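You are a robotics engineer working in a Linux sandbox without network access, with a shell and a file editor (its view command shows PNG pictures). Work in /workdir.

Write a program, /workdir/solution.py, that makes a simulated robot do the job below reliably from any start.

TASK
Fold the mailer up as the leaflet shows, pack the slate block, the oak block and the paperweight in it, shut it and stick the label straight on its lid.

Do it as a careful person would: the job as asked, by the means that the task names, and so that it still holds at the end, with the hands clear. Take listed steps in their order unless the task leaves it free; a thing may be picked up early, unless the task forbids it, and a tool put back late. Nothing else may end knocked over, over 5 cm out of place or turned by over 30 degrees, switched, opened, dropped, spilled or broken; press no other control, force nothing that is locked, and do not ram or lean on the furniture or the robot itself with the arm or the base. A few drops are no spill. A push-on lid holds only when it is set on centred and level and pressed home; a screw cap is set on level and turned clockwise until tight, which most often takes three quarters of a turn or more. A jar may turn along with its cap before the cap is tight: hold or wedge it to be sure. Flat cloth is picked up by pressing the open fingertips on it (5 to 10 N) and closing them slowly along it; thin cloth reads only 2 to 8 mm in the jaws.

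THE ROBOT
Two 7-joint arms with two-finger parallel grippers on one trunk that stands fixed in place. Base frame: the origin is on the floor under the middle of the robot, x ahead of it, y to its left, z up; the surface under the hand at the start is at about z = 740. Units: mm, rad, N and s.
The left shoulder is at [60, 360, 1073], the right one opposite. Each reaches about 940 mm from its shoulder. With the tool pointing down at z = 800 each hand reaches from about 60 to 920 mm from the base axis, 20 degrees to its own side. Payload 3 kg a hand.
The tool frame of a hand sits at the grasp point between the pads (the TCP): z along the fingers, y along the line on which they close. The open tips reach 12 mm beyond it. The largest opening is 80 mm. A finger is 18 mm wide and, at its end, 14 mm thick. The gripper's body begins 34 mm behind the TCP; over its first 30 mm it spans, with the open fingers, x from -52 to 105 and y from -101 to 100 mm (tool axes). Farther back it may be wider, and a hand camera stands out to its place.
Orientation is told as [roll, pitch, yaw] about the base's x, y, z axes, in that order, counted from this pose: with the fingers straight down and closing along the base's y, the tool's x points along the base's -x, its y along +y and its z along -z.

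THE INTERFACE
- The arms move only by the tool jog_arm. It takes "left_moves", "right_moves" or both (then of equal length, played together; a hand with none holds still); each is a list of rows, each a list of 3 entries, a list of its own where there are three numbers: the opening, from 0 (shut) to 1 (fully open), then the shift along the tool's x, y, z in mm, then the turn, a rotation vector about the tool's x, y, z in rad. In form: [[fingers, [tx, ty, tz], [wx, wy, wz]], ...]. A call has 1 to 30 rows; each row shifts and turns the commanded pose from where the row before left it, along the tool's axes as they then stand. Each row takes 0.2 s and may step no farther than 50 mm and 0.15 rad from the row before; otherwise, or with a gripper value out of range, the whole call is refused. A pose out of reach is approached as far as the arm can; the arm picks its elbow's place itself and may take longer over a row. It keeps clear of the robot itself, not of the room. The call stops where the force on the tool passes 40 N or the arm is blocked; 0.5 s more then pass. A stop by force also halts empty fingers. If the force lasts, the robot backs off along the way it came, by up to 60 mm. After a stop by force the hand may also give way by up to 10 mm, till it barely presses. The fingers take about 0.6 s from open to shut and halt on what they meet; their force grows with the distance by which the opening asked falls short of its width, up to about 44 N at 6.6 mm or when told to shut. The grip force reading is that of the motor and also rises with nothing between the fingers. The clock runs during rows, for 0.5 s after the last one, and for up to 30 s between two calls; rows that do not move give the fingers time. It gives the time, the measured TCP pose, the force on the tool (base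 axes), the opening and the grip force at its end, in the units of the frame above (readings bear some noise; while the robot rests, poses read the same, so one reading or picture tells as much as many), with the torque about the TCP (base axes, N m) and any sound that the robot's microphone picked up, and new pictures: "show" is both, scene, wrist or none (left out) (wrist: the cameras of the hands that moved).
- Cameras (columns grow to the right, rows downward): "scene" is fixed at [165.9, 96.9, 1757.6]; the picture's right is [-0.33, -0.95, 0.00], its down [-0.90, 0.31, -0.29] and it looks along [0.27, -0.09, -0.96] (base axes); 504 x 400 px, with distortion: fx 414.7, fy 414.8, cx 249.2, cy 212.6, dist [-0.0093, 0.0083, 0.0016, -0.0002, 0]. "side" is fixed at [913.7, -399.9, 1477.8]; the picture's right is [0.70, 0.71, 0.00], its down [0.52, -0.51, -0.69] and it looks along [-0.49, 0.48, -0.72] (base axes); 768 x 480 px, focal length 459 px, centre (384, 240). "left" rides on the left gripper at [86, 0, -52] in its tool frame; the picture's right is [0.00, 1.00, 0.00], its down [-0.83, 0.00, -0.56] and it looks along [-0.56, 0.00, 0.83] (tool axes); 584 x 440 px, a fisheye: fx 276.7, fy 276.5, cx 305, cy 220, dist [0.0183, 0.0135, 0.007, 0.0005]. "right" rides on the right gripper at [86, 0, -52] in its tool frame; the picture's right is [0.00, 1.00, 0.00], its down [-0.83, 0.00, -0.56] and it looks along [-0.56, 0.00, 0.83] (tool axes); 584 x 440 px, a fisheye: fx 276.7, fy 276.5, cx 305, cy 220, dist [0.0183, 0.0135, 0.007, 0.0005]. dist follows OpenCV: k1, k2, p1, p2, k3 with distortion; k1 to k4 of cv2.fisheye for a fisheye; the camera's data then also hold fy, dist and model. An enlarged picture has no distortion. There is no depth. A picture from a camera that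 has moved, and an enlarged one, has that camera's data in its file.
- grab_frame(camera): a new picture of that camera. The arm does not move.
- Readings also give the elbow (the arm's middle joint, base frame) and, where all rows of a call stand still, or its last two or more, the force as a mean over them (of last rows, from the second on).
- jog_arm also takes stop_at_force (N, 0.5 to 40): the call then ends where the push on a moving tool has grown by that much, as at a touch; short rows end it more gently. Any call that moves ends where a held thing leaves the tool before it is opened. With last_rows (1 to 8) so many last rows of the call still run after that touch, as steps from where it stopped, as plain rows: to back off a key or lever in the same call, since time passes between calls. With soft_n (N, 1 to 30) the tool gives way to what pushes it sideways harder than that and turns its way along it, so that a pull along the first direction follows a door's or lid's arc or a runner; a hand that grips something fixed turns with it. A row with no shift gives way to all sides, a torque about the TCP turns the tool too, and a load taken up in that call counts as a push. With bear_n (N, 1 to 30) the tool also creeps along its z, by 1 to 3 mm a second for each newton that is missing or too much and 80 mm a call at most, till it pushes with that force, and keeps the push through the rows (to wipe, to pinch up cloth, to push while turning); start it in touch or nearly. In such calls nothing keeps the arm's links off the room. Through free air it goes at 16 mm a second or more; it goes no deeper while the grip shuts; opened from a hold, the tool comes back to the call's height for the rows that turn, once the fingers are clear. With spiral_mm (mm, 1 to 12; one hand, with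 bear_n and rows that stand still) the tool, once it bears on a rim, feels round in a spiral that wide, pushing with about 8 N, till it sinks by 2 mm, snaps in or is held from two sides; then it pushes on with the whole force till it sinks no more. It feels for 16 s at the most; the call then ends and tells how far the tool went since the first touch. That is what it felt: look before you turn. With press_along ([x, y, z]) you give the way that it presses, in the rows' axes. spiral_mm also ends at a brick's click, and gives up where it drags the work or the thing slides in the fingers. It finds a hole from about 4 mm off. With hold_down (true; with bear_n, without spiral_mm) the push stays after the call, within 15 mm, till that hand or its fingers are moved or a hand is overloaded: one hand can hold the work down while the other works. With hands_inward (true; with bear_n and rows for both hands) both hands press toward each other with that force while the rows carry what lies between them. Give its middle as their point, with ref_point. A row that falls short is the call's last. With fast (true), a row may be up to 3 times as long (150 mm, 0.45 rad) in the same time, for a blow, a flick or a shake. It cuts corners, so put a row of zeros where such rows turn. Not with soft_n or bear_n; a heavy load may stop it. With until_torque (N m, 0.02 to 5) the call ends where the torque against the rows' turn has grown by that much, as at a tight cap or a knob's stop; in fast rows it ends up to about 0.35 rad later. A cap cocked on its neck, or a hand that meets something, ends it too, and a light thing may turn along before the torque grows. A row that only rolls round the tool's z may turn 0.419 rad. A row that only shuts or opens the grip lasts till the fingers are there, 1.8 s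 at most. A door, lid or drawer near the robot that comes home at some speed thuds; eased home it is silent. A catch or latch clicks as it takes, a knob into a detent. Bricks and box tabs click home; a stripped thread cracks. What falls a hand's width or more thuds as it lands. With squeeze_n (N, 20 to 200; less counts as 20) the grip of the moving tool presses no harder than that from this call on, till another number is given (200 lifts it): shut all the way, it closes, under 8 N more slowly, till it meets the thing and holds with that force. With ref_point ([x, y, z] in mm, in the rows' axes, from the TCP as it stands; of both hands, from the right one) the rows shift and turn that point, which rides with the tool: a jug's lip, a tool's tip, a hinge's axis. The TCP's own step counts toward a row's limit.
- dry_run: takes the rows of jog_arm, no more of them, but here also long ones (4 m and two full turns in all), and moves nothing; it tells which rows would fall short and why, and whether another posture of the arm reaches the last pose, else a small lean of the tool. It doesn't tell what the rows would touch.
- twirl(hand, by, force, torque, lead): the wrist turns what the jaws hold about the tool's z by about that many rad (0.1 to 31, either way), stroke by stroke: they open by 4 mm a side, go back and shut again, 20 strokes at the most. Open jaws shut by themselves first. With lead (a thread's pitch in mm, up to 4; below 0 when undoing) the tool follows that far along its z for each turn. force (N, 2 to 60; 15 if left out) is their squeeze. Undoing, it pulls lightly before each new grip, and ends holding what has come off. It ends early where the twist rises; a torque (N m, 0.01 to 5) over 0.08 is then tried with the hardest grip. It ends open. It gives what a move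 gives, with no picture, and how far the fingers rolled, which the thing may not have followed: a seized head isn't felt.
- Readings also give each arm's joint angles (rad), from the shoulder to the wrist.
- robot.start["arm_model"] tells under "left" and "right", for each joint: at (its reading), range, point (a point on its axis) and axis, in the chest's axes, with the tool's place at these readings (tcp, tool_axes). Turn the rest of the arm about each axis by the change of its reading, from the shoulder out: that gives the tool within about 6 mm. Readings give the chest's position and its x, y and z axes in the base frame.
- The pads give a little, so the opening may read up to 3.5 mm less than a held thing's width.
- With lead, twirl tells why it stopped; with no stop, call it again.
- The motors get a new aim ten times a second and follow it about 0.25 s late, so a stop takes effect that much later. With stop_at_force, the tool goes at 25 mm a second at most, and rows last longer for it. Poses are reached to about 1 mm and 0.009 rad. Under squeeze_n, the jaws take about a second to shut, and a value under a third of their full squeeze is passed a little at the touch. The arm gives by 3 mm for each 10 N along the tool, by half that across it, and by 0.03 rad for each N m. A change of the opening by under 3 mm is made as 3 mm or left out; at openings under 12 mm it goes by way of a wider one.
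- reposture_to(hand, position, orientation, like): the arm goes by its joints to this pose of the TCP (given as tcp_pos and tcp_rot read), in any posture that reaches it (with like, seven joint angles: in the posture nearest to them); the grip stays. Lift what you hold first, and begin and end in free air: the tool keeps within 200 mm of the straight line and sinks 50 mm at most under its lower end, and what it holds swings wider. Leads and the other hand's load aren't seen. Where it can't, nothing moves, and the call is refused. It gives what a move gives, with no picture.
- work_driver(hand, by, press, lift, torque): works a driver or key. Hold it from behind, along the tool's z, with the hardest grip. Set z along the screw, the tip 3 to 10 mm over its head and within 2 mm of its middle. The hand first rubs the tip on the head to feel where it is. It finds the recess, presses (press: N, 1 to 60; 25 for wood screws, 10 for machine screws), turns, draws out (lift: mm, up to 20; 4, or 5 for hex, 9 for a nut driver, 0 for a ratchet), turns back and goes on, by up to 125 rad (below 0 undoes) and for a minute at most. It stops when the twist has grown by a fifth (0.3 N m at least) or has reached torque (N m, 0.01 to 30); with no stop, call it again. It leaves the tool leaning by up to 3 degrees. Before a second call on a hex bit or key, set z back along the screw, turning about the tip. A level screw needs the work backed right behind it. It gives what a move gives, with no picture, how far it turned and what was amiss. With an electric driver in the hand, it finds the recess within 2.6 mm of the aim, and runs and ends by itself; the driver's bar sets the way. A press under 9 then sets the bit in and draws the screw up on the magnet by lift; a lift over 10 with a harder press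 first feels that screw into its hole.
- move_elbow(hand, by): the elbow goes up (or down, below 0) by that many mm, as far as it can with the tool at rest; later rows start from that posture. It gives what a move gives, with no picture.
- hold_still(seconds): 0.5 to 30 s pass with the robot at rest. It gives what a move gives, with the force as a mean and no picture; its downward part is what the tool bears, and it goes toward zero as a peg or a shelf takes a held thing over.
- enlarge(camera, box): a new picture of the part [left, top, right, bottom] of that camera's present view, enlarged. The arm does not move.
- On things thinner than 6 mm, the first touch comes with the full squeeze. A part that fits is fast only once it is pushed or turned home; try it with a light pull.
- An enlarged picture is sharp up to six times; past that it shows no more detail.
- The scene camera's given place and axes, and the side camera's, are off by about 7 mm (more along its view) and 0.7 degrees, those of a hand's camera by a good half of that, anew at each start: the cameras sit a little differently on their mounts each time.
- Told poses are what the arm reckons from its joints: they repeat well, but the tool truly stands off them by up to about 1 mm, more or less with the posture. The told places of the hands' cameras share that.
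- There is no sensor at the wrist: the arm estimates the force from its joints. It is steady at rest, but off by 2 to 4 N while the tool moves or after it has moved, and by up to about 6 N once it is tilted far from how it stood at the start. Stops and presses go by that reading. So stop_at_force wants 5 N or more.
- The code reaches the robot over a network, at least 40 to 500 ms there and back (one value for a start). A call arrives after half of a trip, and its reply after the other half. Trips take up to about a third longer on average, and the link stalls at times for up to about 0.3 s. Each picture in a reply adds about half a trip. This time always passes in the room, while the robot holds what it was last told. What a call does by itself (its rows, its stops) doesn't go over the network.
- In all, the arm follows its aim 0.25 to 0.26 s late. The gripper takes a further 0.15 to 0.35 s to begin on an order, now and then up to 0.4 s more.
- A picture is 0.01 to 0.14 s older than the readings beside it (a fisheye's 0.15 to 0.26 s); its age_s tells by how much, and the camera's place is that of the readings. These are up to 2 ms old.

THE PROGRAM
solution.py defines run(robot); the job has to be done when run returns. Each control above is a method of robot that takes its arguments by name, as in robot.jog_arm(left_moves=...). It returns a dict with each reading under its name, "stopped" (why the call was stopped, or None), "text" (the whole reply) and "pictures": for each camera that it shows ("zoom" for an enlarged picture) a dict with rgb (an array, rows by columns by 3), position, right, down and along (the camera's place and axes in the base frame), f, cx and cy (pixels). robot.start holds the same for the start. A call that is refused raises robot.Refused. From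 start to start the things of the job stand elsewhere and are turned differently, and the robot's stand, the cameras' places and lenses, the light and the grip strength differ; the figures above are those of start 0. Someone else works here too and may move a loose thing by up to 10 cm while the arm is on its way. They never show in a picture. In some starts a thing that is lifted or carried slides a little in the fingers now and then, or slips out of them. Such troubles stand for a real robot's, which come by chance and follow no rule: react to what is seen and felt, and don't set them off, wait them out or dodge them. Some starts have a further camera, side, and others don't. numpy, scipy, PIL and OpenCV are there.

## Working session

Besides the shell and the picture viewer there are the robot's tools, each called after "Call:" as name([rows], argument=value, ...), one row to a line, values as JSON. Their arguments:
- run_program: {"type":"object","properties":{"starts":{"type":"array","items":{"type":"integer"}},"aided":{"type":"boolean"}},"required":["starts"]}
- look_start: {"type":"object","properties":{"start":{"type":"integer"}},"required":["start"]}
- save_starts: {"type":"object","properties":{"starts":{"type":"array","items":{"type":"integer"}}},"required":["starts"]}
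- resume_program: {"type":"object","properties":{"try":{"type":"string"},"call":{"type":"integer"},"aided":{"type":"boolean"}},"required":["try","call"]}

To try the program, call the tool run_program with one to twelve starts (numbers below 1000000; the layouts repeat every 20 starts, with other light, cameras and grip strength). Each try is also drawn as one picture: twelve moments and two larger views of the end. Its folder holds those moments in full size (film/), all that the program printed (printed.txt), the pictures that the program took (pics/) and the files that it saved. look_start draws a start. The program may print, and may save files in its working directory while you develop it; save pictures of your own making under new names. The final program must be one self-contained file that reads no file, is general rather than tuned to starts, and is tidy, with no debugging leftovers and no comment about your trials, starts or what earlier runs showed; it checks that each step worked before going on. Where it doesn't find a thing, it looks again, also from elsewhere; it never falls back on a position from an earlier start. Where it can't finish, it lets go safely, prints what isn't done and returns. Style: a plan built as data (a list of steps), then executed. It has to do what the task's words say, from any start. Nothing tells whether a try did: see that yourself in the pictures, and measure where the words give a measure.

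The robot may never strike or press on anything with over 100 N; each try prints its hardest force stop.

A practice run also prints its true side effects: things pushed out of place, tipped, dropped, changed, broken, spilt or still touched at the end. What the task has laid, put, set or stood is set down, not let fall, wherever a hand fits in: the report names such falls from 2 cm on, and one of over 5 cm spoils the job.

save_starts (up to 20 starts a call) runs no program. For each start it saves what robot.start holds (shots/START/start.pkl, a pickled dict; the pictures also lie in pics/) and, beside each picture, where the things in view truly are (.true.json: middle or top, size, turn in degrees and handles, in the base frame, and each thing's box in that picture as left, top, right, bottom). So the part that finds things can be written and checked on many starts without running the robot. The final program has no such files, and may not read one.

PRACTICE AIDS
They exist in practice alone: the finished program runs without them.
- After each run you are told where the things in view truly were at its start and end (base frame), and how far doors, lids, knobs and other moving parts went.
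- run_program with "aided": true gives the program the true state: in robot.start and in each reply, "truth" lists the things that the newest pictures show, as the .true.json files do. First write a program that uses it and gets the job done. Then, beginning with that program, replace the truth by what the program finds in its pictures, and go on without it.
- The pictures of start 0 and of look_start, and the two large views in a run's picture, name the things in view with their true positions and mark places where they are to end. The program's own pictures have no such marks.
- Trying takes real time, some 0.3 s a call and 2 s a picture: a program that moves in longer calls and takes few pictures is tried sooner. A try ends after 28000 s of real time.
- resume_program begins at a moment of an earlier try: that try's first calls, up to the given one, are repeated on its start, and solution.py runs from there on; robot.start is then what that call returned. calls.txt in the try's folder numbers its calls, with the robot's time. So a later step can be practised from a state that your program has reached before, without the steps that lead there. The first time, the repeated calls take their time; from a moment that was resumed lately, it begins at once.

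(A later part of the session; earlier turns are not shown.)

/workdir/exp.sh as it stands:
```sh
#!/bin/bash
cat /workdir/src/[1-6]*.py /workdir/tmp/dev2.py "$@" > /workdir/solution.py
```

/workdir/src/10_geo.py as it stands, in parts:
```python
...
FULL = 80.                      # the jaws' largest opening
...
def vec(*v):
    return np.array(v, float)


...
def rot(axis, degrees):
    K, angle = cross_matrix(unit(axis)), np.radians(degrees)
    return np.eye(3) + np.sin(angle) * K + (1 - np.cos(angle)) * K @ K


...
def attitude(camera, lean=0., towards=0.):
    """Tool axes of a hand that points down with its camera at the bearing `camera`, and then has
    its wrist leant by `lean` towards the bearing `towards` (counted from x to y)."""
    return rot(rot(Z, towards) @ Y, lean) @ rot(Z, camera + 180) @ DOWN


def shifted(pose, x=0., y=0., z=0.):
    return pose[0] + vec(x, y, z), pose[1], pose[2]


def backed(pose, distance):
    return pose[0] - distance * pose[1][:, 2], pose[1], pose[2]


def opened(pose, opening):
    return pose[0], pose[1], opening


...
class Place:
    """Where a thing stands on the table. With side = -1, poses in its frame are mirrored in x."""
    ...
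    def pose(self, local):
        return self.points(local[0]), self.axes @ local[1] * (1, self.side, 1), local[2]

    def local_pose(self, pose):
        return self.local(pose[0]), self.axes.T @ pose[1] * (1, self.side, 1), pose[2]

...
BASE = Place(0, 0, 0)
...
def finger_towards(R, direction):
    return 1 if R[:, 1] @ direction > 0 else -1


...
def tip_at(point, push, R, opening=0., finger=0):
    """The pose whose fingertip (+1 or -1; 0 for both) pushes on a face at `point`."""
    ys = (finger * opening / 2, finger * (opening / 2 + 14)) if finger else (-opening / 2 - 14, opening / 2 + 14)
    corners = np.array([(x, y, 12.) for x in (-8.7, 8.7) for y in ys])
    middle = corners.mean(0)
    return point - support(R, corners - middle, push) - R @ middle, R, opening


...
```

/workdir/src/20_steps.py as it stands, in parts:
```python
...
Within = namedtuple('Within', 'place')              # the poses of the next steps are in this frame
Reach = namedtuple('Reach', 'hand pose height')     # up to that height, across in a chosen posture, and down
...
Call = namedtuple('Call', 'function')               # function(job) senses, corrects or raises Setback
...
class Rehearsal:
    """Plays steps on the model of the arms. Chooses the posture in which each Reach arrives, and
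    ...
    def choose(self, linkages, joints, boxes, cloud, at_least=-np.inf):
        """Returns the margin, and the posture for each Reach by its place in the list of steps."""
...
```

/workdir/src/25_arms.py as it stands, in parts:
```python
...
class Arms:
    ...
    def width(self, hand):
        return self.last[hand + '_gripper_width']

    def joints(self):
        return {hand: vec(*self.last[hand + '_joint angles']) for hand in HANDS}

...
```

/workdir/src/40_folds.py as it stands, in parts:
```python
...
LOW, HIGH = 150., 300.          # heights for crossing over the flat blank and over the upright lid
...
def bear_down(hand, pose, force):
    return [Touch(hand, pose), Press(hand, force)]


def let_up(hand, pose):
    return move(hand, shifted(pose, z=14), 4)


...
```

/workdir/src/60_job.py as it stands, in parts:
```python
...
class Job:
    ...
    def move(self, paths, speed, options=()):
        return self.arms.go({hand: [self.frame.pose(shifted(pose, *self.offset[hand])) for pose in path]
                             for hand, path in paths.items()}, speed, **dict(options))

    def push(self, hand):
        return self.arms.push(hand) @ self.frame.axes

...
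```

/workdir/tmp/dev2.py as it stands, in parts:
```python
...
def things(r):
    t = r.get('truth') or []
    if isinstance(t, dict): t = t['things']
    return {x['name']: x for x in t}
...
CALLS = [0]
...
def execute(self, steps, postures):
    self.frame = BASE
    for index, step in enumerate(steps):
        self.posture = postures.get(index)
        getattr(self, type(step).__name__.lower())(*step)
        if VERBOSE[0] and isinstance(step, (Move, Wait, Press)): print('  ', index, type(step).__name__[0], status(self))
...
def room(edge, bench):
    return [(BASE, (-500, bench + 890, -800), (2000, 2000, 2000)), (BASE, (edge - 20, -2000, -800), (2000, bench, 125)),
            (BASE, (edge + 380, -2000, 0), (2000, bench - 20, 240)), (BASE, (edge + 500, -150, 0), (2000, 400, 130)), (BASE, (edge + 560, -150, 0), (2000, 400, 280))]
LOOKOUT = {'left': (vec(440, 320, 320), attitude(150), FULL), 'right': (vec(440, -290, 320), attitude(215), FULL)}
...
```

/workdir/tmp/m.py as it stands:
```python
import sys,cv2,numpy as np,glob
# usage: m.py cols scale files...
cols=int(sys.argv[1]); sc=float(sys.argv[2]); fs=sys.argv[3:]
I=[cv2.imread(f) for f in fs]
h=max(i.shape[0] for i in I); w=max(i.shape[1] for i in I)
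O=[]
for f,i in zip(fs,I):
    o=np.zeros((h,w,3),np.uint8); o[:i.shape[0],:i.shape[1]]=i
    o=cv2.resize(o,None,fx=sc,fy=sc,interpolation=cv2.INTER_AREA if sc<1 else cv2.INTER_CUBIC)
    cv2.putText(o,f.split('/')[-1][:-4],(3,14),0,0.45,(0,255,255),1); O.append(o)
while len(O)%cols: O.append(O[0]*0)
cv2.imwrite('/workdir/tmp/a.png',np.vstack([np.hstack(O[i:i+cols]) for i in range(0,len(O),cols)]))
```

View /workdir/tmp/a.png

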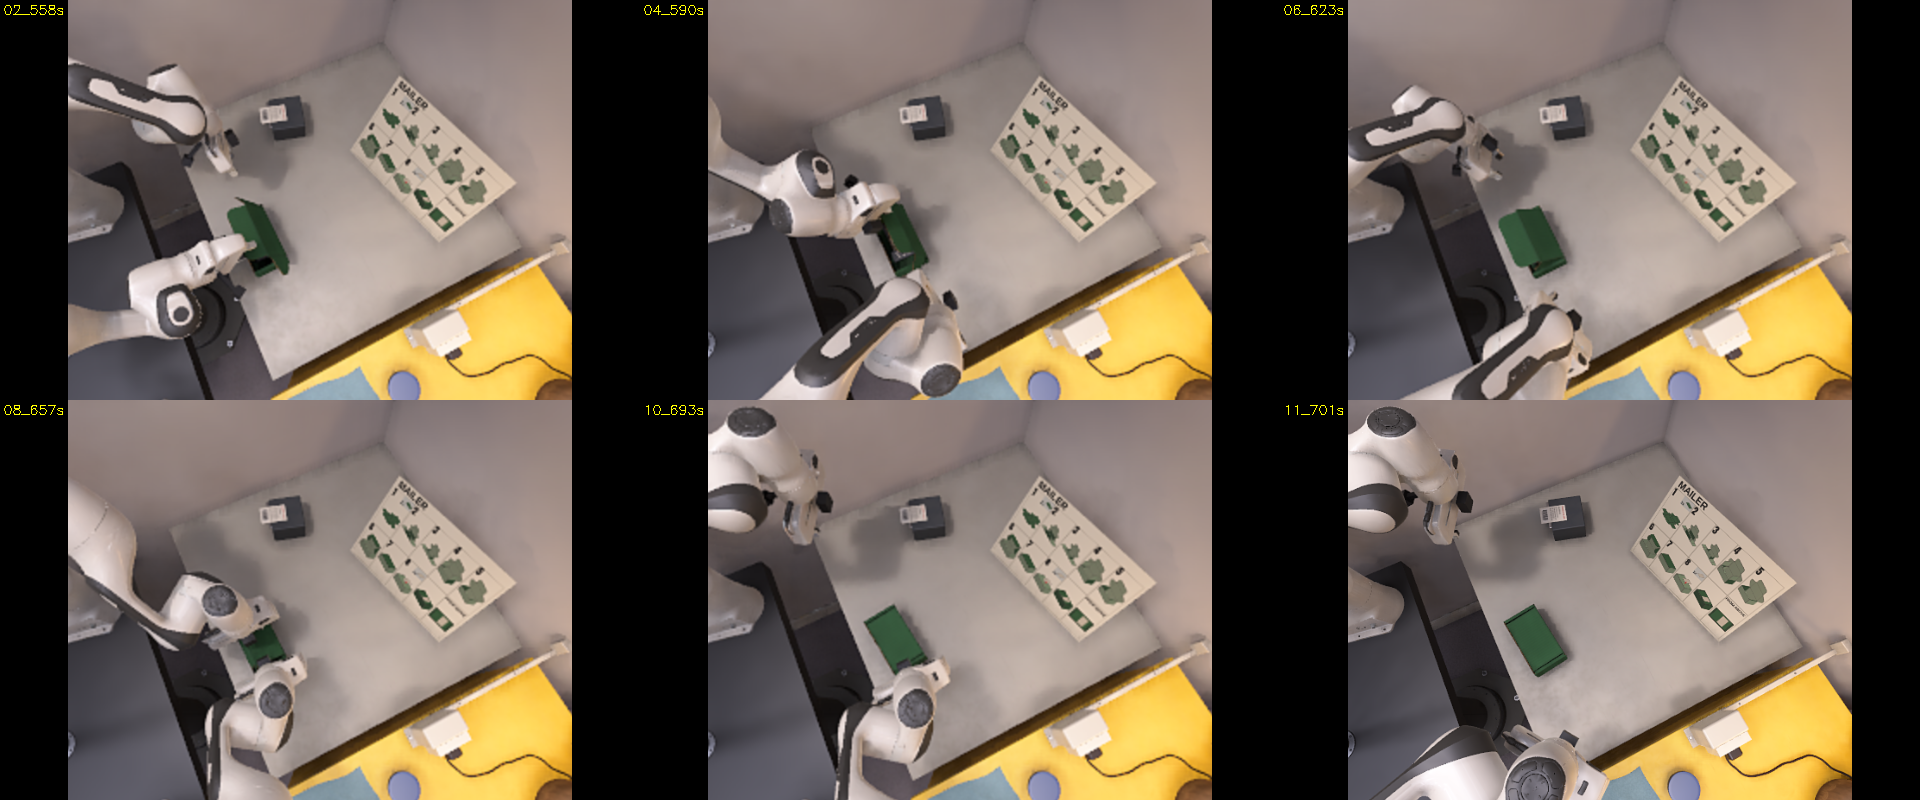

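```bash
cd /workdir && cat > tmp/e43.py <<'EOF'
def reach(job, hand, pose, boxes, height=HIGH):
    steps = [Reach(hand, pose, height)]
    m, postures = Rehearsal(steps, job.arms.aim).choose(job.linkages, job.arms.joints(), boxes, cKDTree(np.zeros((1, 3))))
    print('reach', round(m)); job.execute(steps, postures)
def main(job):
    B = room(350, -350); P = Place(692, 383, -107); R = job.arms.robot
    for local in ((vec(0, -90, 170), attitude(-90, 25, -90), FULL), (vec(70, -30, 110), attitude(0, 30, 0), FULL)):
        p = BASE.local_pose(P.pose(local)); reach(job, 'left', p, B)
        r = R.grab_frame(camera='left'); c = r['pictures']['left']
        print({k: v for k, v in things(r).items() if 'label' in k})
        R.enlarge(camera='left', box=[160, 40, 450, 260])
EOF
./exp.sh tmp/e43.py
```

```text
(no output)
```

Call:
resume_program(try="065_start8", call=332, aided=true)

```text
start 8: the program ran to its end; ended at 713 s after 9 calls; force stops 0; side effects: none; picture: runs/066_start8/film.png
truly, at the start (base frame, mm): mailer middle [555.0, 78.0, 741.0], turned -90.0 degrees; slate block middle [777.0, -94.0, 748.0], turned -9.0 degrees; mailer inside top [559.0, 78.0, 743.0], turned -90.0 degrees; oak block middle [777.0, -162.0, 748.0], turned 4.0 degrees; paperweight middle [607.0, -241.0, 749.0], turned -11.0 degrees; label middle [692.0, 383.0, 815.0], turned -107.0 degrees; mailer left front ear middle [473.0, 191.0, 741.0], turned to -0.0 degrees (shut 90.0, open 0.0); mailer left outer wall middle [556.0, 205.0, 741.0], turned to -0.0 degrees (shut 90.0, open 0.0); mailer left wall top middle [556.0, 242.0, 741.0], turned to -0.0 degrees (shut 90.0, open 0.0); mailer left inner wall middle [557.0, 278.0, 741.0], turned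 to -0.0 degrees (shut 90.0, open 0.0); mailer front wall middle [471.0, 78.0, 741.0], turned to 0.0 degrees (shut 90.0, open 0.0); mailer left back ear middle [640.0, 190.0, 741.0], turned to 0.0 degrees (shut 90.0, open 0.0); mailer back wall middle [640.0, 77.0, 741.0], turned to -0.0 degrees (shut 90.0, open 0.0); mailer right inner wall middle [554.0, -122.0, 741.0], turned to -0.0 degrees (shut 90.0, open 0.0); mailer right wall top middle [554.0, -86.0, 741.0], turned to -0.0 degrees (shut 90.0, open 0.0); mailer right outer wall middle [554.0, -49.0, 741.0], turned to -0.0 degrees (shut 90.0, open 0.0)
truly, at the end (base frame, mm): slate block middle [467.0, -11.0, 751.0], turned 6.0 degrees; mailer inside top [474.0, 25.0, 743.0], turned -83.0 degrees; paperweight middle [463.0, 33.0, 752.0], turned 7.0 degrees; label middle [692.0, 383.0, 815.0], turned -107.0 degrees; label feeder middle [731.0, 371.0, 777.0], turned -107.0 degrees; mailer left wall top middle [459.0, 114.0, 808.0], turned to 93.5 degrees (shut 90.0, open 0.0); mailer left outer wall middle [459.0, 117.0, 775.0], turned to 89.6 degrees (shut 90.0, open 0.0); mailer left inner wall middle [460.0, 111.0, 775.0], turned to 86.4 degrees (shut 90.0, open 0.0); polishing cloth middle [485.0, -504.0, 861.0], its own corners [[386.0, -397.0, 861.0], [375.0, -591.0, 861.0], [572.0, -604.0, 862.0], [583.0, -410.0, 862.0]], 100% lying open; mailer back wall middle [520.0, 30.0, 775.0], turned to 91.1 degrees (shut 90.0, open 0.0); mailer right wall top middle [480.0, -65.0, 808.0], turned to 93.9 degrees (shut 90.0, open 0.0); mailer lid middle [470.0, 24.0, 806.0], turned to 91.5 degrees (shut 90.0, open 0.0); silver polish tin lid middle [655.0, -500.0, 879.0], turned -90.0 degrees; silver polish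 tin middle [655.0, -500.0, 870.0], turned -90.0 degrees; mailer right outer wall middle [481.0, -68.0, 775.0], turned to 89.6 degrees (shut 90.0, open 0.0); mailer right lid wing middle [482.0, -58.0, 782.0], turned to 88.1 degrees (shut 90.0, open 0.0)
truly, parts that move: mailer left front ear turns from 90 (shut) to 0 (open) degrees: -0 at the start, -0 to -0 on the way, -0 at the end; mailer left outer wall turns from 90 (shut) to 0 (open) degrees: -0 at the start, -0 to 89.6 on the way, 89.6 at the end; mailer left wall top turns from 90 (shut) to 0 (open) degrees: -0 at the start, -0 to 94.5 on the way, 93.5 at the end; mailer left inner wall turns from 90 (shut) to 0 (open) degrees: -0 at the start, -0 to 86.4 on the way, 86.4 at the end; mailer front wall turns from 90 (shut) to 0 (open) degrees: 0 at the start, 0 to 89.9 on the way, 89.3 at the end; mailer left back ear turns from 90 (shut) to 0 (open) degrees: 0 at the start, 0 to 0 on the way, 0 at the end; mailer back wall turns from 90 (shut) to 0 (open) degrees: -0 at the start, -0 to 91.1 on the way, 91.1 at the end; mailer right inner wall turns from 90 (shut) to 0 (open) degrees: -0 at the start, -0 to 86.4 on the way, 86.4 at the end
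reach 50
{'label': {'name': 'label', 'centre': [692.0, 383.0, 815.0], 'size': [60.0, 85.0, 0.0], 'yaw': -107.0, 'tilt': 0, 'foot_top_z': [814.0, 816.0]}, 'label feeder': {'name': 'label feeder', 'centre': [731.0, 371.0, 777.0], 'size': [120.0, 118.0, 75.0], 'yaw': -107.0, 'tilt': 0, 'foot_top_z': [740.0, 815.0]}}
reach 47
{'label': {'name': 'label', 'centre': [692.0, 383.0, 815.0], 'size': [60.0, 85.0, 0.0], 'yaw': -107.0, 'tilt': 0, 'foot_top_z': [814.0, 816.0]}, 'label feeder': {'name': 'label feeder', 'centre': [731.0, 371.0, 777.0], 'size': [120.0, 118.0, 75.0], 'yaw': -107.0, 'tilt': 0, 'foot_top_z': [740.0, 815.0]}}
```

```bash
cd /workdir && ls runs/066_start8/pics; python3 tmp/m.py 2 1.0 runs/066_start8/pics/*.png
```

```text
402_left.json
402_left.png
403_zoom.json
403_zoom.png
407_left.json
407_left.png
408_zoom.json
408_zoom.png
```

View /workdir/tmp/a.png

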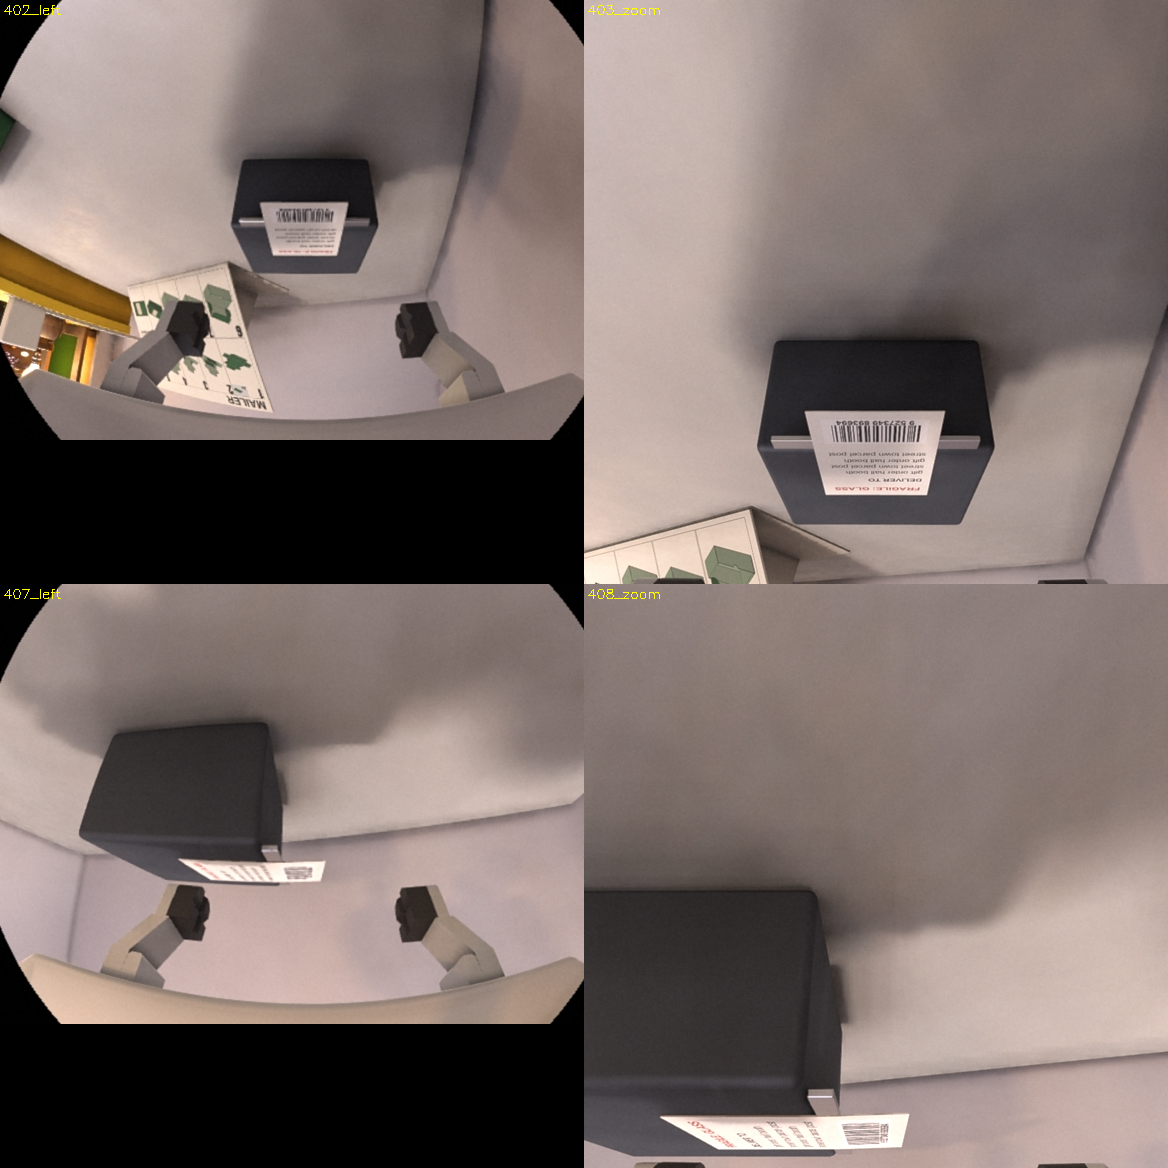

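```bash
cd /workdir && cat > tmp/e44.py <<'EOF'
def runs(job, steps, boxes, cloud=None):
    m, postures = Rehearsal(steps, job.arms.aim).choose(job.linkages, job.arms.joints(), boxes, cloud or cKDTree(np.zeros((1, 3))))
    print('margin', round(m)); job.execute(steps, postures)
def show(job):
    t = things(job.arms.last); print('   ', job.arms.last['t'], t.get('label'), t.get('label feeder', {}).get('centre'), job.arms.width('left'), job.push('left'))
def snap(hand, box=None):
    def f(job):
        r = job.arms.robot.grab_frame(camera=hand); print('  snap', things(r).get('label'))
        if box: job.arms.robot.enlarge(camera=hand, box=box)
    return Call(f)
def main(job):
    B = room(350, -350); P = Place(692, 383, -107)
    R = rot(X, 45) @ attitude(0); pinch = (vec(0, -18, 75) - 18 * R[:, 2], R, 46)
    S = Call(show)
    steps = [Within(P), Reach('left', backed(pinch, 45), 200), move('left', pinch, 10), S, snap('left'), move('left', opened(pinch, 20), 10), S, snap('left'), move('left', opened(pinch, 0), 10, squeeze_n=200), S, snap('left')]
    for s in (20, 40, 60, 80):
        steps += [move('left', opened(shifted(pinch, 0, .33 * s, .71 * s), 0), 4), S, snap('left')]
    steps += [move('left', opened(shifted(pinch, 0, 0, 130), 0), 15), S, snap('left')]
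    runs(job, steps, B)
EOF
./exp.sh tmp/e44.py
```

```text
(no output)
```

Call:
resume_program(try="065_start8", call=332, aided=true)

```text
start 8: the program ran to its end; ended at 711 s after 7 calls; force stops 1, the hardest at 40 N; side effects: gift label is still touched; picture: runs/067_start8/film.png
truly, at the start (base frame, mm): mailer middle [555.0, 78.0, 741.0], turned -90.0 degrees; slate block middle [777.0, -94.0, 748.0], turned -9.0 degrees; mailer inside top [559.0, 78.0, 743.0], turned -90.0 degrees; oak block middle [777.0, -162.0, 748.0], turned 4.0 degrees; paperweight middle [607.0, -241.0, 749.0], turned -11.0 degrees; label middle [692.0, 383.0, 815.0], turned -107.0 degrees; mailer left front ear middle [473.0, 191.0, 741.0], turned to -0.0 degrees (shut 90.0, open 0.0); mailer left outer wall middle [556.0, 205.0, 741.0], turned to -0.0 degrees (shut 90.0, open 0.0); mailer left wall top middle [556.0, 242.0, 741.0], turned to -0.0 degrees (shut 90.0, open 0.0); mailer left inner wall middle [557.0, 278.0, 741.0], turned to -0.0 degrees (shut 90.0, open 0.0); mailer front wall middle [471.0, 78.0, 741.0], turned to 0.0 degrees (shut 90.0, open 0.0); mailer left back ear middle [640.0, 190.0, 741.0], turned to 0.0 degrees (shut 90.0, open 0.0); mailer back wall middle [640.0, 77.0, 741.0], turned to -0.0 degrees (shut 90.0, open 0.0); mailer right inner wall middle [554.0, -122.0, 741.0], turned to -0.0 degrees (shut 90.0, open 0.0); mailer right wall top middle [554.0, -86.0, 741.0], turned to -0.0 degrees (shut 90.0, open 0.0); mailer right outer wall middle [554.0, -49.0, 741.0], turned to -0.0 degrees (shut 90.0, open 0.0)
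truly, at the end (base frame, mm): label middle [697.0, 382.0, 825.0], turned -107.0 degrees; label feeder middle [731.0, 371.0, 777.0], turned -107.0 degrees; polishing cloth middle [485.0, -504.0, 861.0], its own corners [[386.0, -397.0, 861.0], [375.0, -591.0, 861.0], [572.0, -604.0, 862.0], [583.0, -410.0, 862.0]], 100% lying open; mailer right wall top middle [480.0, -65.0, 808.0], turned to 93.9 degrees (shut 90.0, open 0.0); mailer left wall top middle [459.0, 114.0, 808.0], turned to 93.5 degrees (shut 90.0, open 0.0); mailer left outer wall middle [459.0, 117.0, 775.0], turned to 89.6 degrees (shut 90.0, open 0.0); silver polish tin lid middle [655.0, -500.0, 879.0], turned -90.0 degrees; mailer left inner wall middle [460.0, 111.0, 775.0], turned to 86.4 degrees (shut 90.0, open 0.0); silver polish tin middle [655.0, -500.0, 870.0], turned -90.0 degrees; mailer right outer wall middle [481.0, -68.0, 775.0], turned to 89.6 degrees (shut 90.0, open 0.0); mailer right lid wing middle [482.0, -58.0, 782.0], turned to 88.1 degrees (shut 90.0, open 0.0); mailer back wall middle [520.0, 30.0, 775.0], turned to 91.1 degrees (shut 90.0, open 0.0); mailer lid middle [470.0, 24.0, 806.0], turned to 91.5 degrees (shut 90.0, open 0.0); lamp plug middle [790.0, -460.0, 932.0], turned 0.0 degrees; mailer front wall middle [418.0, 18.0, 775.0], turned to 89.3 degrees (shut 90.0, open 0.0)
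truly, parts that move: mailer left front ear turns from 90 (shut) to 0 (open) degrees: -0 at the start, -0 to -0 on the way, -0 at the end; mailer left outer wall turns from 90 (shut) to 0 (open) degrees: -0 at the start, -0 to 89.6 on the way, 89.6 at the end; mailer left wall top turns from 90 (shut) to 0 (open) degrees: -0 at the start, -0 to 93.5 on the way, 93.5 at the end; mailer left inner wall turns from 90 (shut) to 0 (open) degrees: -0 at the start, -0 to 86.4 on the way, 86.4 at the end; mailer front wall turns from 90 (shut) to 0 (open) degrees: 0 at the start, 0 to 89.3 on the way, 89.3 at the end; mailer left back ear turns from 90 (shut) to 0 (open) degrees: 0 at the start, 0 to 0 on the way, 0 at the end; mailer back wall turns from 90 (shut) to 0 (open) degrees: -0 at the start, -0 to 91.1 on the way, 91.1 at the end; mailer right inner wall turns from 90 (shut) to 0 (open) degrees: -0 at the start, -0 to 86.4 on the way, 86.4 at the end
margin 41
    708.1 {'name': 'label', 'centre': [692.0, 383.0, 815.0], 'size': [60.0, 85.0, 0.0], 'yaw': -107.0, 'tilt': 0, 'foot_top_z': [814.0, 816.0]} [731.0, 371.0, 777.0] 46.0 [ 0.9  1.4 -1.1]
  snap {'name': 'label', 'centre': [692.0, 383.0, 815.0], 'size': [60.0, 85.0, 0.0], 'yaw': -107.0, 'tilt': 0, 'foot_top_z': [814.0, 816.0]}
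    709.8 {'name': 'label', 'centre': [693.0, 383.0, 819.0], 'size': [60.0, 85.0, 0.0], 'yaw': -107.0, 'tilt': 0, 'foot_top_z': [815.0, 823.0]} [731.0, 371.0, 777.0] 20.5 [-0.5  6.8 -0.3]
  snap {'name': 'label', 'centre': [693.0, 383.0, 819.0], 'size': [60.0, 85.0, 0.0], 'yaw': -107.0, 'tilt': 0, 'foot_top_z': [815.0, 823.0]}
SETBACK stopped in row 1 (left hand): the force on the tool passed its limit at 40 N (the readings are from after the stop); the commanded pose is now the measured one t=711 [B=91 F=89 L=92 lI=86 lO=90 lT=94 rLw=88 rO=90 rT=94] m[0],None,None l[1 0 1] r[-1  0  0] {'left': [0.2, 0.5, -0.23, 2.11, 2.26, 0.37, -0.86], 'right': [0.14, -0.48, 0.04, 2.59, 0.02, 1.04, -0.44]}
```

```bash
cd /workdir && ls runs/067_start8/pics; python3 tmp/m.py 3 1.0 runs/067_start8/pics/*.png; python3 -c "
import cv2; a=cv2.imread('runs/067_start8/film.png'); b=cv2.imread('tmp/a.png'); a=a[600:,640:]; import numpy as np
b[:400,-640:]=a; cv2.imwrite('tmp/a.png', b)"
```

```text
404_left.json
404_left.png
406_left.json
406_left.png
```

View /workdir/tmp/a.png

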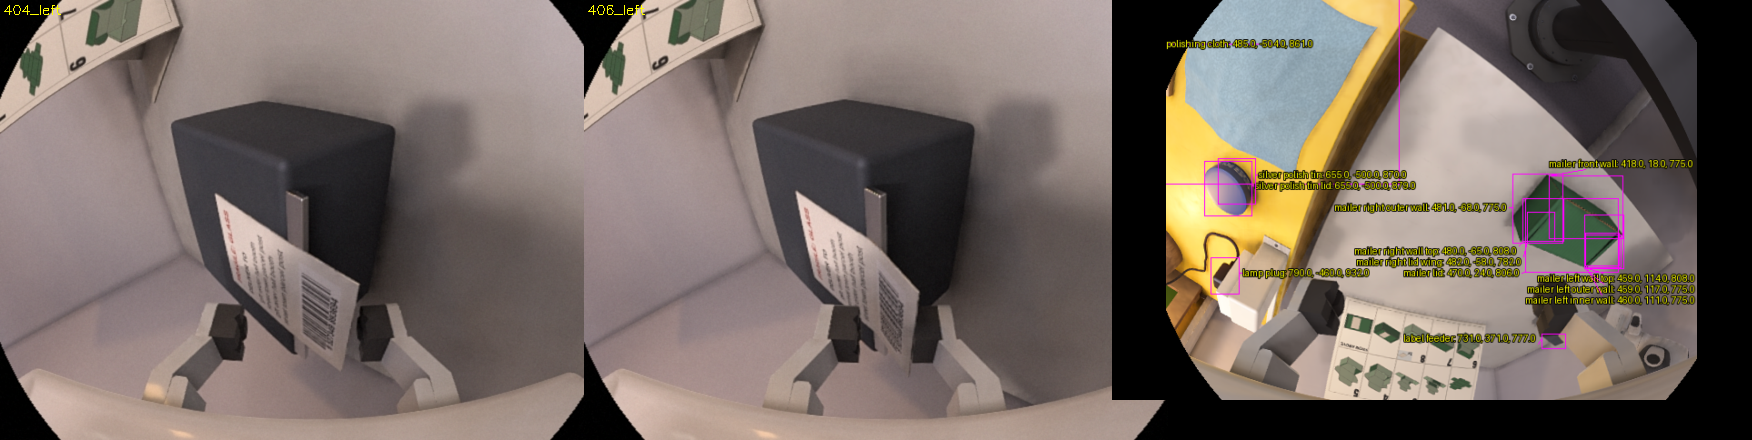

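```bash
cd /workdir && cat > tmp/lab.py <<'EOF'
def runs(job, steps, boxes, cloud=None):
    m, postures = Rehearsal(steps, job.arms.aim).choose(job.linkages, job.arms.joints(), boxes, cloud or cKDTree(np.zeros((1, 3))))
    print('margin', round(m), CALLS); job.execute(steps, postures)
def show(job):
    t = things(job.arms.last); L = t.get('label', {}); print('   ', job.arms.last['t'], [v for k, v in L.items() if k not in ('name', 'size')], t.get('label feeder', {}).get('centre'), t.get('mailer', {}).get('centre'), job.arms.width('left'), job.push('left'), job.push('right'))
def snap(hand, box=None):
    def f(job):
        r = job.arms.robot.grab_frame(camera=hand)
        if box: job.arms.robot.enlarge(camera=hand, box=box)
    return Call(f)
S = Call(show)
EOF
cat > tmp/e44.py <<'EOF'
def main(job):
    B = room(350, -350); P = Place(692, 383, -107)
    R = rot(X, 45) @ attitude(0)
    def pad(y, z, opening): return vec(0, -42.5 + y, 75 + z) - R @ vec(0, finger_towards(R, -Z) * opening / 2, -3), R, opening
    steps = [Within(P), Reach('left', pad(-40, -5, 30), 200), move('left', pad(0, -5, 30), 8), S, snap('left')]
    for at in ((0, 2), (1.5, 9), (6, 18)): steps += [move('left', pad(*at, 30), 2), S]
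    steps += [snap('left'), move('left', opened(pad(6, 18, 30), 0), 10, squeeze_n=200), S, snap('left')]
    for s in (20, 40, 60, 80):
        steps += [move('left', pad(16.6 + .29 * s, 28.6 + .71 * s, 0), 4), S, snap('left')]
    steps += [move('left', pad(0, 150, 0), 15), S, snap('left')]
    runs(job, steps, B)
EOF
./exp.sh tmp/lab.py tmp/e44.py
```

```text
(no output)
```

Call:
resume_program(try="065_start8", call=332, aided=true)

```text
start 8: the program ran to its end; ended at 725 s after 20 calls; force stops 0; side effects: gift label is still touched; picture: runs/068_start8/film.png
truly, at the start (base frame, mm): mailer middle [555.0, 78.0, 741.0], turned -90.0 degrees; slate block middle [777.0, -94.0, 748.0], turned -9.0 degrees; mailer inside top [559.0, 78.0, 743.0], turned -90.0 degrees; oak block middle [777.0, -162.0, 748.0], turned 4.0 degrees; paperweight middle [607.0, -241.0, 749.0], turned -11.0 degrees; label middle [692.0, 383.0, 815.0], turned -107.0 degrees; mailer left front ear middle [473.0, 191.0, 741.0], turned to -0.0 degrees (shut 90.0, open 0.0); mailer left outer wall middle [556.0, 205.0, 741.0], turned to -0.0 degrees (shut 90.0, open 0.0); mailer left wall top middle [556.0, 242.0, 741.0], turned to -0.0 degrees (shut 90.0, open 0.0); mailer left inner wall middle [557.0, 278.0, 741.0], turned to -0.0 degrees (shut 90.0, open 0.0); mailer front wall middle [471.0, 78.0, 741.0], turned to 0.0 degrees (shut 90.0, open 0.0); mailer left back ear middle [640.0, 190.0, 741.0], turned to 0.0 degrees (shut 90.0, open 0.0); mailer back wall middle [640.0, 77.0, 741.0], turned to -0.0 degrees (shut 90.0, open 0.0); mailer right inner wall middle [554.0, -122.0, 741.0], turned to -0.0 degrees (shut 90.0, open 0.0); mailer right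 wall top middle [554.0, -86.0, 741.0], turned to -0.0 degrees (shut 90.0, open 0.0); mailer right outer wall middle [554.0, -49.0, 741.0], turned to -0.0 degrees (shut 90.0, open 0.0)
truly, at the end (base frame, mm): label middle [680.0, 386.0, 931.0], turned -107.0 degrees; label feeder middle [731.0, 371.0, 777.0], turned -107.0 degrees; polishing cloth middle [485.0, -504.0, 861.0], its own corners [[386.0, -397.0, 861.0], [375.0, -591.0, 861.0], [572.0, -604.0, 862.0], [583.0, -410.0, 862.0]], 100% lying open; mailer right wall top middle [480.0, -65.0, 808.0], turned to 93.9 degrees (shut 90.0, open 0.0); silver polish tin lid middle [655.0, -500.0, 879.0], turned -90.0 degrees; silver polish tin middle [655.0, -500.0, 870.0], turned -90.0 degrees; mailer right outer wall middle [481.0, -68.0, 775.0], turned to 89.6 degrees (shut 90.0, open 0.0); mailer right lid wing middle [482.0, -58.0, 782.0], turned to 88.1 degrees (shut 90.0, open 0.0); mailer left wall top middle [459.0, 114.0, 808.0], turned to 93.5 degrees (shut 90.0, open 0.0); mailer left outer wall middle [459.0, 117.0, 775.0], turned to 89.6 degrees (shut 90.0, open 0.0); mailer left inner wall middle [460.0, 111.0, 775.0], turned to 86.4 degrees (shut 90.0, open 0.0); mailer lid middle [470.0, 24.0, 806.0], turned to 91.5 degrees (shut 90.0, open 0.0); lamp plug middle [790.0, -460.0, 932.0], turned 0.0 degrees; mailer front wall middle [418.0, 18.0, 775.0], turned to 89.3 degrees (shut 90.0, open 0.0); mailer back wall middle [520.0, 30.0, 775.0], turned to 91.1 degrees (shut 90.0, open 0.0)
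truly, parts that move: mailer left front ear turns from 90 (shut) to 0 (open) degrees: -0 at the start, -0 to -0 on the way, -0 at the end; mailer left outer wall turns from 90 (shut) to 0 (open) degrees: -0 at the start, -0 to 89.6 on the way, 89.6 at the end; mailer left wall top turns from 90 (shut) to 0 (open) degrees: -0 at the start, -0 to 93.5 on the way, 93.5 at the end; mailer left inner wall turns from 90 (shut) to 0 (open) degrees: -0 at the start, -0 to 86.4 on the way, 86.4 at the end; mailer front wall turns from 90 (shut) to 0 (open) degrees: 0 at the start, 0 to 89.3 on the way, 89.3 at the end; mailer left back ear turns from 90 (shut) to 0 (open) degrees: 0 at the start, 0 to 0 on the way, 0 at the end; mailer back wall turns from 90 (shut) to 0 (open) degrees: -0 at the start, -0 to 91.1 on the way, 91.1 at the end; mailer right inner wall turns from 90 (shut) to 0 (open) degrees: -0 at the start, -0 to 86.4 on the way, 86.4 at the end
margin 39 [0]
    708.4 [[692.0, 383.0, 815.0], -107.0, 0, [814.0, 816.0]] [731.0, 371.0, 777.0] None 30.6 [ 0.9  2.5 -0.3] [-0.1 -0.6  0.3]
    710.2 [[692.0, 383.0, 816.0], -107.0, 0, [815.0, 818.0]] [731.0, 371.0, 777.0] None 30.6 [1.1 1.1 0.4] [-0.1 -0.6  0.2]
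    711.7 [[693.0, 383.0, 820.0], -107.0, 0, [815.0, 825.0]] [731.0, 371.0, 777.0] None 30.6 [2.3 1.4 2.1] [-0.1 -0.8  0.2]
    713.6 [[695.0, 382.0, 825.0], -107.0, 0, [815.0, 834.0]] [731.0, 371.0, 777.0] None 30.6 [1.6 2.2 2.4] [ 0.2 -0.3  0.2]
    715.4 [[706.0, 378.0, 828.0], -107.0, 12, [815.0, 842.0]] [731.0, 371.0, 777.0] None 0.2 [1.4 0.9 2.3] [ 0.1 -1.1 -0.4]
    717.2 [[710.0, 377.0, 835.0], -107.0, 27, [815.0, 856.0]] [731.0, 371.0, 777.0] None 0.2 [-0.4  1.7  3.7] [-0.  -1.6 -0.3]
    719.0 [[712.0, 376.0, 842.0], -107.0, 39, [815.0, 869.0]] [731.0, 371.0, 777.0] None 0.2 [ 1.6 -0.5  2.3] [-0.1 -1.2 -0.8]
    720.8 [[713.0, 375.0, 852.0], -107.0, 49, [820.0, 884.0]] [731.0, 371.0, 777.0] None 0.2 [0.5 2.  1.8] [ 0.2 -1.3 -0.7]
    722.6 [[719.0, 374.0, 866.0], -107.0, 49, [835.0, 898.0]] [731.0, 371.0, 777.0] None 0.2 [-0.6  1.5  3.2] [-0.1 -1.3 -0.7]
    724.8 [[680.0, 386.0, 930.0], -107.0, 50, [898.0, 962.0]] [731.0, 371.0, 777.0] None 0.2 [2.1 0.6 1.5] [-0.2 -2.  -0.9]
```

```bash
cd /workdir && python3 tmp/m.py 4 0.75 runs/068_start8/pics/*.png
```

```text
(no output)
```

View /workdir/tmp/a.png

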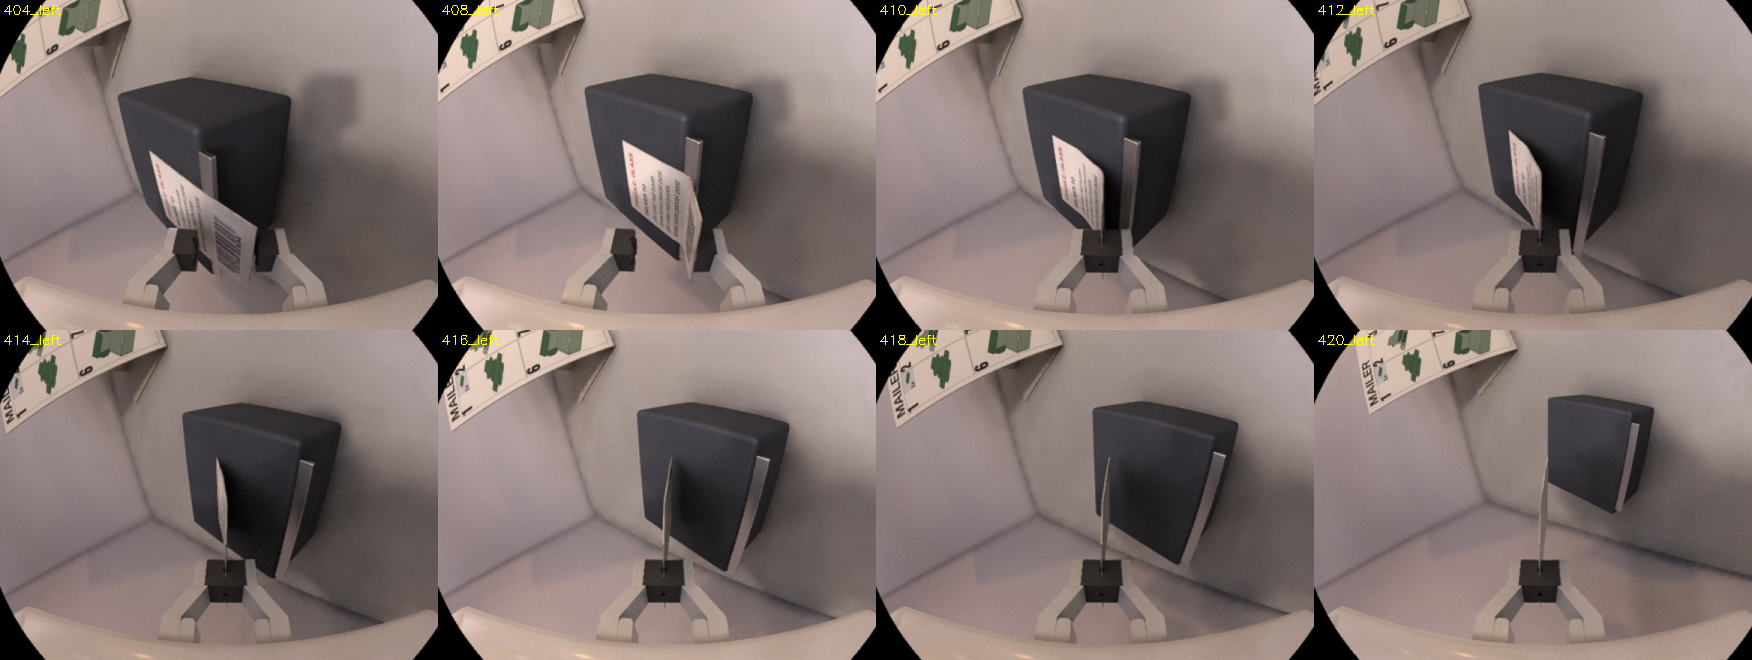

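```bash
cd /workdir
cat > tmp/e45.py <<'EOF'
def main(job):
    B = room(350, -350); P = Place(470, 24, -83); job.arms.aim['left'] = opened(job.arms.aim['left'], 0)
    R = rot(X, 45) @ attitude(0); x0 = 15
    def hold(chord, r, opening=0): return vec(x0, 44, 69.5) + r * vec(0, -np.cos(np.radians(chord)), np.sin(np.radians(chord))) + 3 * R[:, 2], R, opening
    pin = tip_at(vec(x0, 26, 69), -Z, attitude(90, 45, 90), 16)
    def dab(y): return tip_at(vec(x0, y, 69.5 - (51.5 - y) * .03), -Z, attitude(90, 10, 90), 16)
    steps = [Within(P), Reach('left', shifted(hold(49, 85), z=20), 200), move('left', hold(49, 85), 4), S]
    for at in ((44, 85), (35, 84.5), (25, 83), (18, 82)): steps += [move('left', hold(*at), 4), S]
    steps += [snap('left'), Reach('right', backed(pin, 40), 200), move('right', shifted(pin, z=8), 8), snap('right'), *bear_down('right', pin, 10), S, snap('left')]
    steps += [move('left', hold(18, 82, 0), 4), move('left', shifted(hold(18, 82, 16), 0, 5.6, 5.6), 4), S, snap('left')]
    for d in (0, 4, 8, 14, 22, 32): steps += [move('left', shifted(hold(18, 82, 16), 0, 5.6 - d, 5.6), 2), S]
    steps += [snap('left'), move('left', backed(shifted(hold(18, 82, 16), 0, -30, 6), 70), 10), S, let_up('right', pin), S, snap('left')]
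    runs(job, steps, B)
    steps = [Within(P), Reach('left', P.local_pose(BASE.pose(LOOKOUT['left'])), HIGH)]
    for y in (36, 19, 2, -15, -32): steps += [move('right', shifted(dab(y), z=8), 10), *bear_down('right', dab(y), 9), S, move('right', shifted(dab(y), z=8), 5)]
    steps += [move('right', shifted(dab(0), 0, 0, 90), 15), S, snap('right')]
    runs(job, steps, B); print(things(job.arms.last).get('label'))
EOF
./exp.sh tmp/lab.py tmp/e45.py; tail -1 runs/068_start8/calls.txt
```

```text
352 725.0 s grab_frame
```

Call:
resume_program(try="068_start8", call=352, aided=true)

```text
start 8: the program ran to its end; ended at 768 s after 31 calls; force stops 0; side effects: none; picture: runs/069_start8/film.png
truly, at the start (base frame, mm): mailer middle [555.0, 78.0, 741.0], turned -90.0 degrees; slate block middle [777.0, -94.0, 748.0], turned -9.0 degrees; mailer inside top [559.0, 78.0, 743.0], turned -90.0 degrees; oak block middle [777.0, -162.0, 748.0], turned 4.0 degrees; paperweight middle [607.0, -241.0, 749.0], turned -11.0 degrees; label middle [692.0, 383.0, 815.0], turned -107.0 degrees; mailer left front ear middle [473.0, 191.0, 741.0], turned to -0.0 degrees (shut 90.0, open 0.0); mailer left outer wall middle [556.0, 205.0, 741.0], turned to -0.0 degrees (shut 90.0, open 0.0); mailer left wall top middle [556.0, 242.0, 741.0], turned to -0.0 degrees (shut 90.0, open 0.0); mailer left inner wall middle [557.0, 278.0, 741.0], turned to -0.0 degrees (shut 90.0, open 0.0); mailer front wall middle [471.0, 78.0, 741.0], turned to 0.0 degrees (shut 90.0, open 0.0); mailer left back ear middle [640.0, 190.0, 741.0], turned to 0.0 degrees (shut 90.0, open 0.0); mailer back wall middle [640.0, 77.0, 741.0], turned to -0.0 degrees (shut 90.0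, open 0.0); mailer right inner wall middle [554.0, -122.0, 741.0], turned to -0.0 degrees (shut 90.0, open 0.0); mailer right wall top middle [554.0, -86.0, 741.0], turned to -0.0 degrees (shut 90.0, open 0.0); mailer right outer wall middle [554.0, -49.0, 741.0], turned to -0.0 degrees (shut 90.0, open 0.0)
truly, at the end (base frame, mm): mailer middle [469.0, 24.0, 741.0], turned -83.0 degrees; label middle [475.0, 9.0, 808.0], turned -83.0 degrees; mailer lid middle [470.0, 24.0, 806.0], turned to 91.5 degrees (shut 90.0, open 0.0); mailer back wall middle [520.0, 30.0, 775.0], turned to 91.1 degrees (shut 90.0, open 0.0); mailer right wall top middle [480.0, -65.0, 808.0], turned to 93.8 degrees (shut 90.0, open 0.0); mailer right lid wing middle [481.0, -58.0, 782.0], turned to 88.1 degrees (shut 90.0, open 0.0); mailer right back ear middle [508.0, -62.0, 773.0], turned to 89.5 degrees (shut 90.0, open 0.0); mailer right inner wall middle [480.0, -62.0, 775.0], turned to 86.6 degrees (shut 90.0, open 0.0); mailer right outer wall middle [480.0, -69.0, 775.0], turned to 89.6 degrees (shut 90.0, open 0.0); mailer tuck flap middle [421.0, 18.0, 774.0], turned to 88.1 degrees (shut 90.0, open 0.0); mailer front wall middle [418.0, 18.0, 775.0], turned to 89.3 degrees (shut 90.0, open 0.0); mailer left wall top middle [459.0, 114.0, 808.0], turned to 93.4 degrees (shut 90.0, open 0.0); mailer right front ear middle [451.0, -69.0, 774.0], turned to 89.5 degrees (shut 90.0, open 0.0); mailer left back ear middle [487.0, 117.0, 773.0], turned to 89.5 degrees (shut 90.0, open 0.0); mailer left inner wall middle [459.0, 110.0, 775.0], turned to 86.5 degrees (shut 90.0, open 0.0); mailer left outer wall middle [459.0, 117.0, 775.0], turned to 89.6 degrees (shut 90.0, open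 0.0)
truly, parts that move: mailer left front ear turns from 90 (shut) to 0 (open) degrees: -0 at the start, -0 to -0 on the way, -0 at the end; mailer left outer wall turns from 90 (shut) to 0 (open) degrees: -0 at the start, -0 to 89.6 on the way, 89.6 at the end; mailer left wall top turns from 90 (shut) to 0 (open) degrees: -0 at the start, -0 to 93.5 on the way, 93.4 at the end; mailer left inner wall turns from 90 (shut) to 0 (open) degrees: -0 at the start, -0 to 86.5 on the way, 86.5 at the end; mailer front wall turns from 90 (shut) to 0 (open) degrees: 0 at the start, 0 to 89.4 on the way, 89.3 at the end; mailer left back ear turns from 90 (shut) to 0 (open) degrees: 0 at the start, 0 to 89.5 on the way, 89.5 at the end; mailer back wall turns from 90 (shut) to 0 (open) degrees: -0 at the start, -0 to 91.1 on the way, 91.1 at the end; mailer right inner wall turns from 90 (shut) to 0 (open) degrees: -0 at the start, -0 to 86.6 on the way, 86.6 at the end
margin 56 [0]
    734.1 [[492.0, 12.0, 840.0], -83.0, 47, [809.0, 871.0]] None None 0.2 [ 0.9 -0.2  0.6] [-0.2 -1.6 -0.6]
    735.2 [[490.0, 10.0, 837.0], -83.0, 41, [809.0, 865.0]] None None 0.2 [2.  0.2 2.4] [-0.3 -1.5 -0.4]
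    736.7 [[485.0, 10.0, 833.0], -83.0, 31, [810.0, 855.0]] None None 0.2 [-0.5 -1.   0.7] [-0.4 -1.3 -0.6]
    738.2 [[481.0, 10.0, 826.0], -83.0, 20, [810.0, 842.0]] None None 0.2 [0.9 0.7 1. ] [-0.2 -1.3 -0.5]
    739.5 [[480.0, 10.0, 821.0], -83.0, 3, [810.0, 833.0]] None None 0.2 [1.6 0.6 0.3] [-0.2 -1.6 -0.6]
    751.6 [[480.0, 10.0, 821.0], -83.0, 7, [809.0, 833.0]] None [470.0, 24.0, 741.0] 0.2 [ 0.4  0.6 -0.1] [ -1.5  -1.7 -11.1]
    753.9 [[480.0, 10.0, 821.0], -83.0, 8, [809.0, 833.0]] None [469.0, 24.0, 741.0] 16.3 [-0.7  1.7  1.4] [ -1.5  -2.4 -10.9]
    755.1 [[480.0, 10.0, 821.0], -83.0, 8, [809.0, 833.0]] None [469.0, 24.0, 741.0] 16.3 [-0.5  1.9  1.4] [ -1.2  -2.5 -11. ]
    756.1 [[478.0, 10.0, 820.0], -83.0, 18, [809.0, 832.0]] None [469.0, 24.0, 741.0] 16.3 [1.  2.2 0.4] [ -1.4  -2.4 -11.5]
    757.2 [[477.0, 10.0, 819.0], -83.0, 16, [809.0, 830.0]] None [469.0, 24.0, 741.0] 16.3 [1.9 1.  1.2] [ -1.3  -2.6 -10.8]
    758.5 [[476.0, 9.0, 811.0], -83.0, 6, [809.0, 814.0]] None [469.0, 24.0, 741.0] 16.3 [ 1.4 -3.2  0. ] [ -1.3  -2.5 -11.1]
    760.0 [[476.0, 9.0, 810.0], -83.0, 4, [809.0, 812.0]] None [469.0, 24.0, 741.0] 16.3 [2.6 0.2 1.9] [ -1.2  -2.6 -11. ]
    761.8 [[476.0, 9.0, 810.0], -83.0, 4, [809.0, 812.0]] None [469.0, 24.0, 741.0] 16.3 [ 2.8 -0.3  2.4] [ -1.2  -2.5 -11.1]
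    764.4 [[476.0, 9.0, 810.0], -83.0, 4, [809.0, 812.0]] None [469.0, 24.0, 741.0] 16.3 [0.8 0.7 2.4] [ -1.3  -2.6 -11. ]
    766.2 [[475.0, 9.0, 808.0], -83.0, 3, [806.0, 810.0]] None [469.0, 24.0, 741.0] 16.3 [1.  0.7 2.4] [-1.8 -1.1  0.9]
margin -1 [23]
SETBACK reposture_to was refused: it found no way there; nothing moved t=768 [B=91 F=89 K=88 L=92 lBe=90 lI=86 lO=90 lT=93 rBe=90 rFe=90 rI=87 rLw=88 rO=90 rT=94] m[469  24 741],-83.0,0 l[2 0 2] r[-3 -1  0] {'left': [0.59, -0.3, 0.44, 2.57, -0.96, 0.73, -2.85], 'right': [0.4, 0.86, 0.24, 1.41, 0.17, 1.59, -2.7]}
```

```bash
cd /workdir && python3 tmp/m.py 4 0.75 runs/069_start8/pics/*.png
```

```text
(no output)
```

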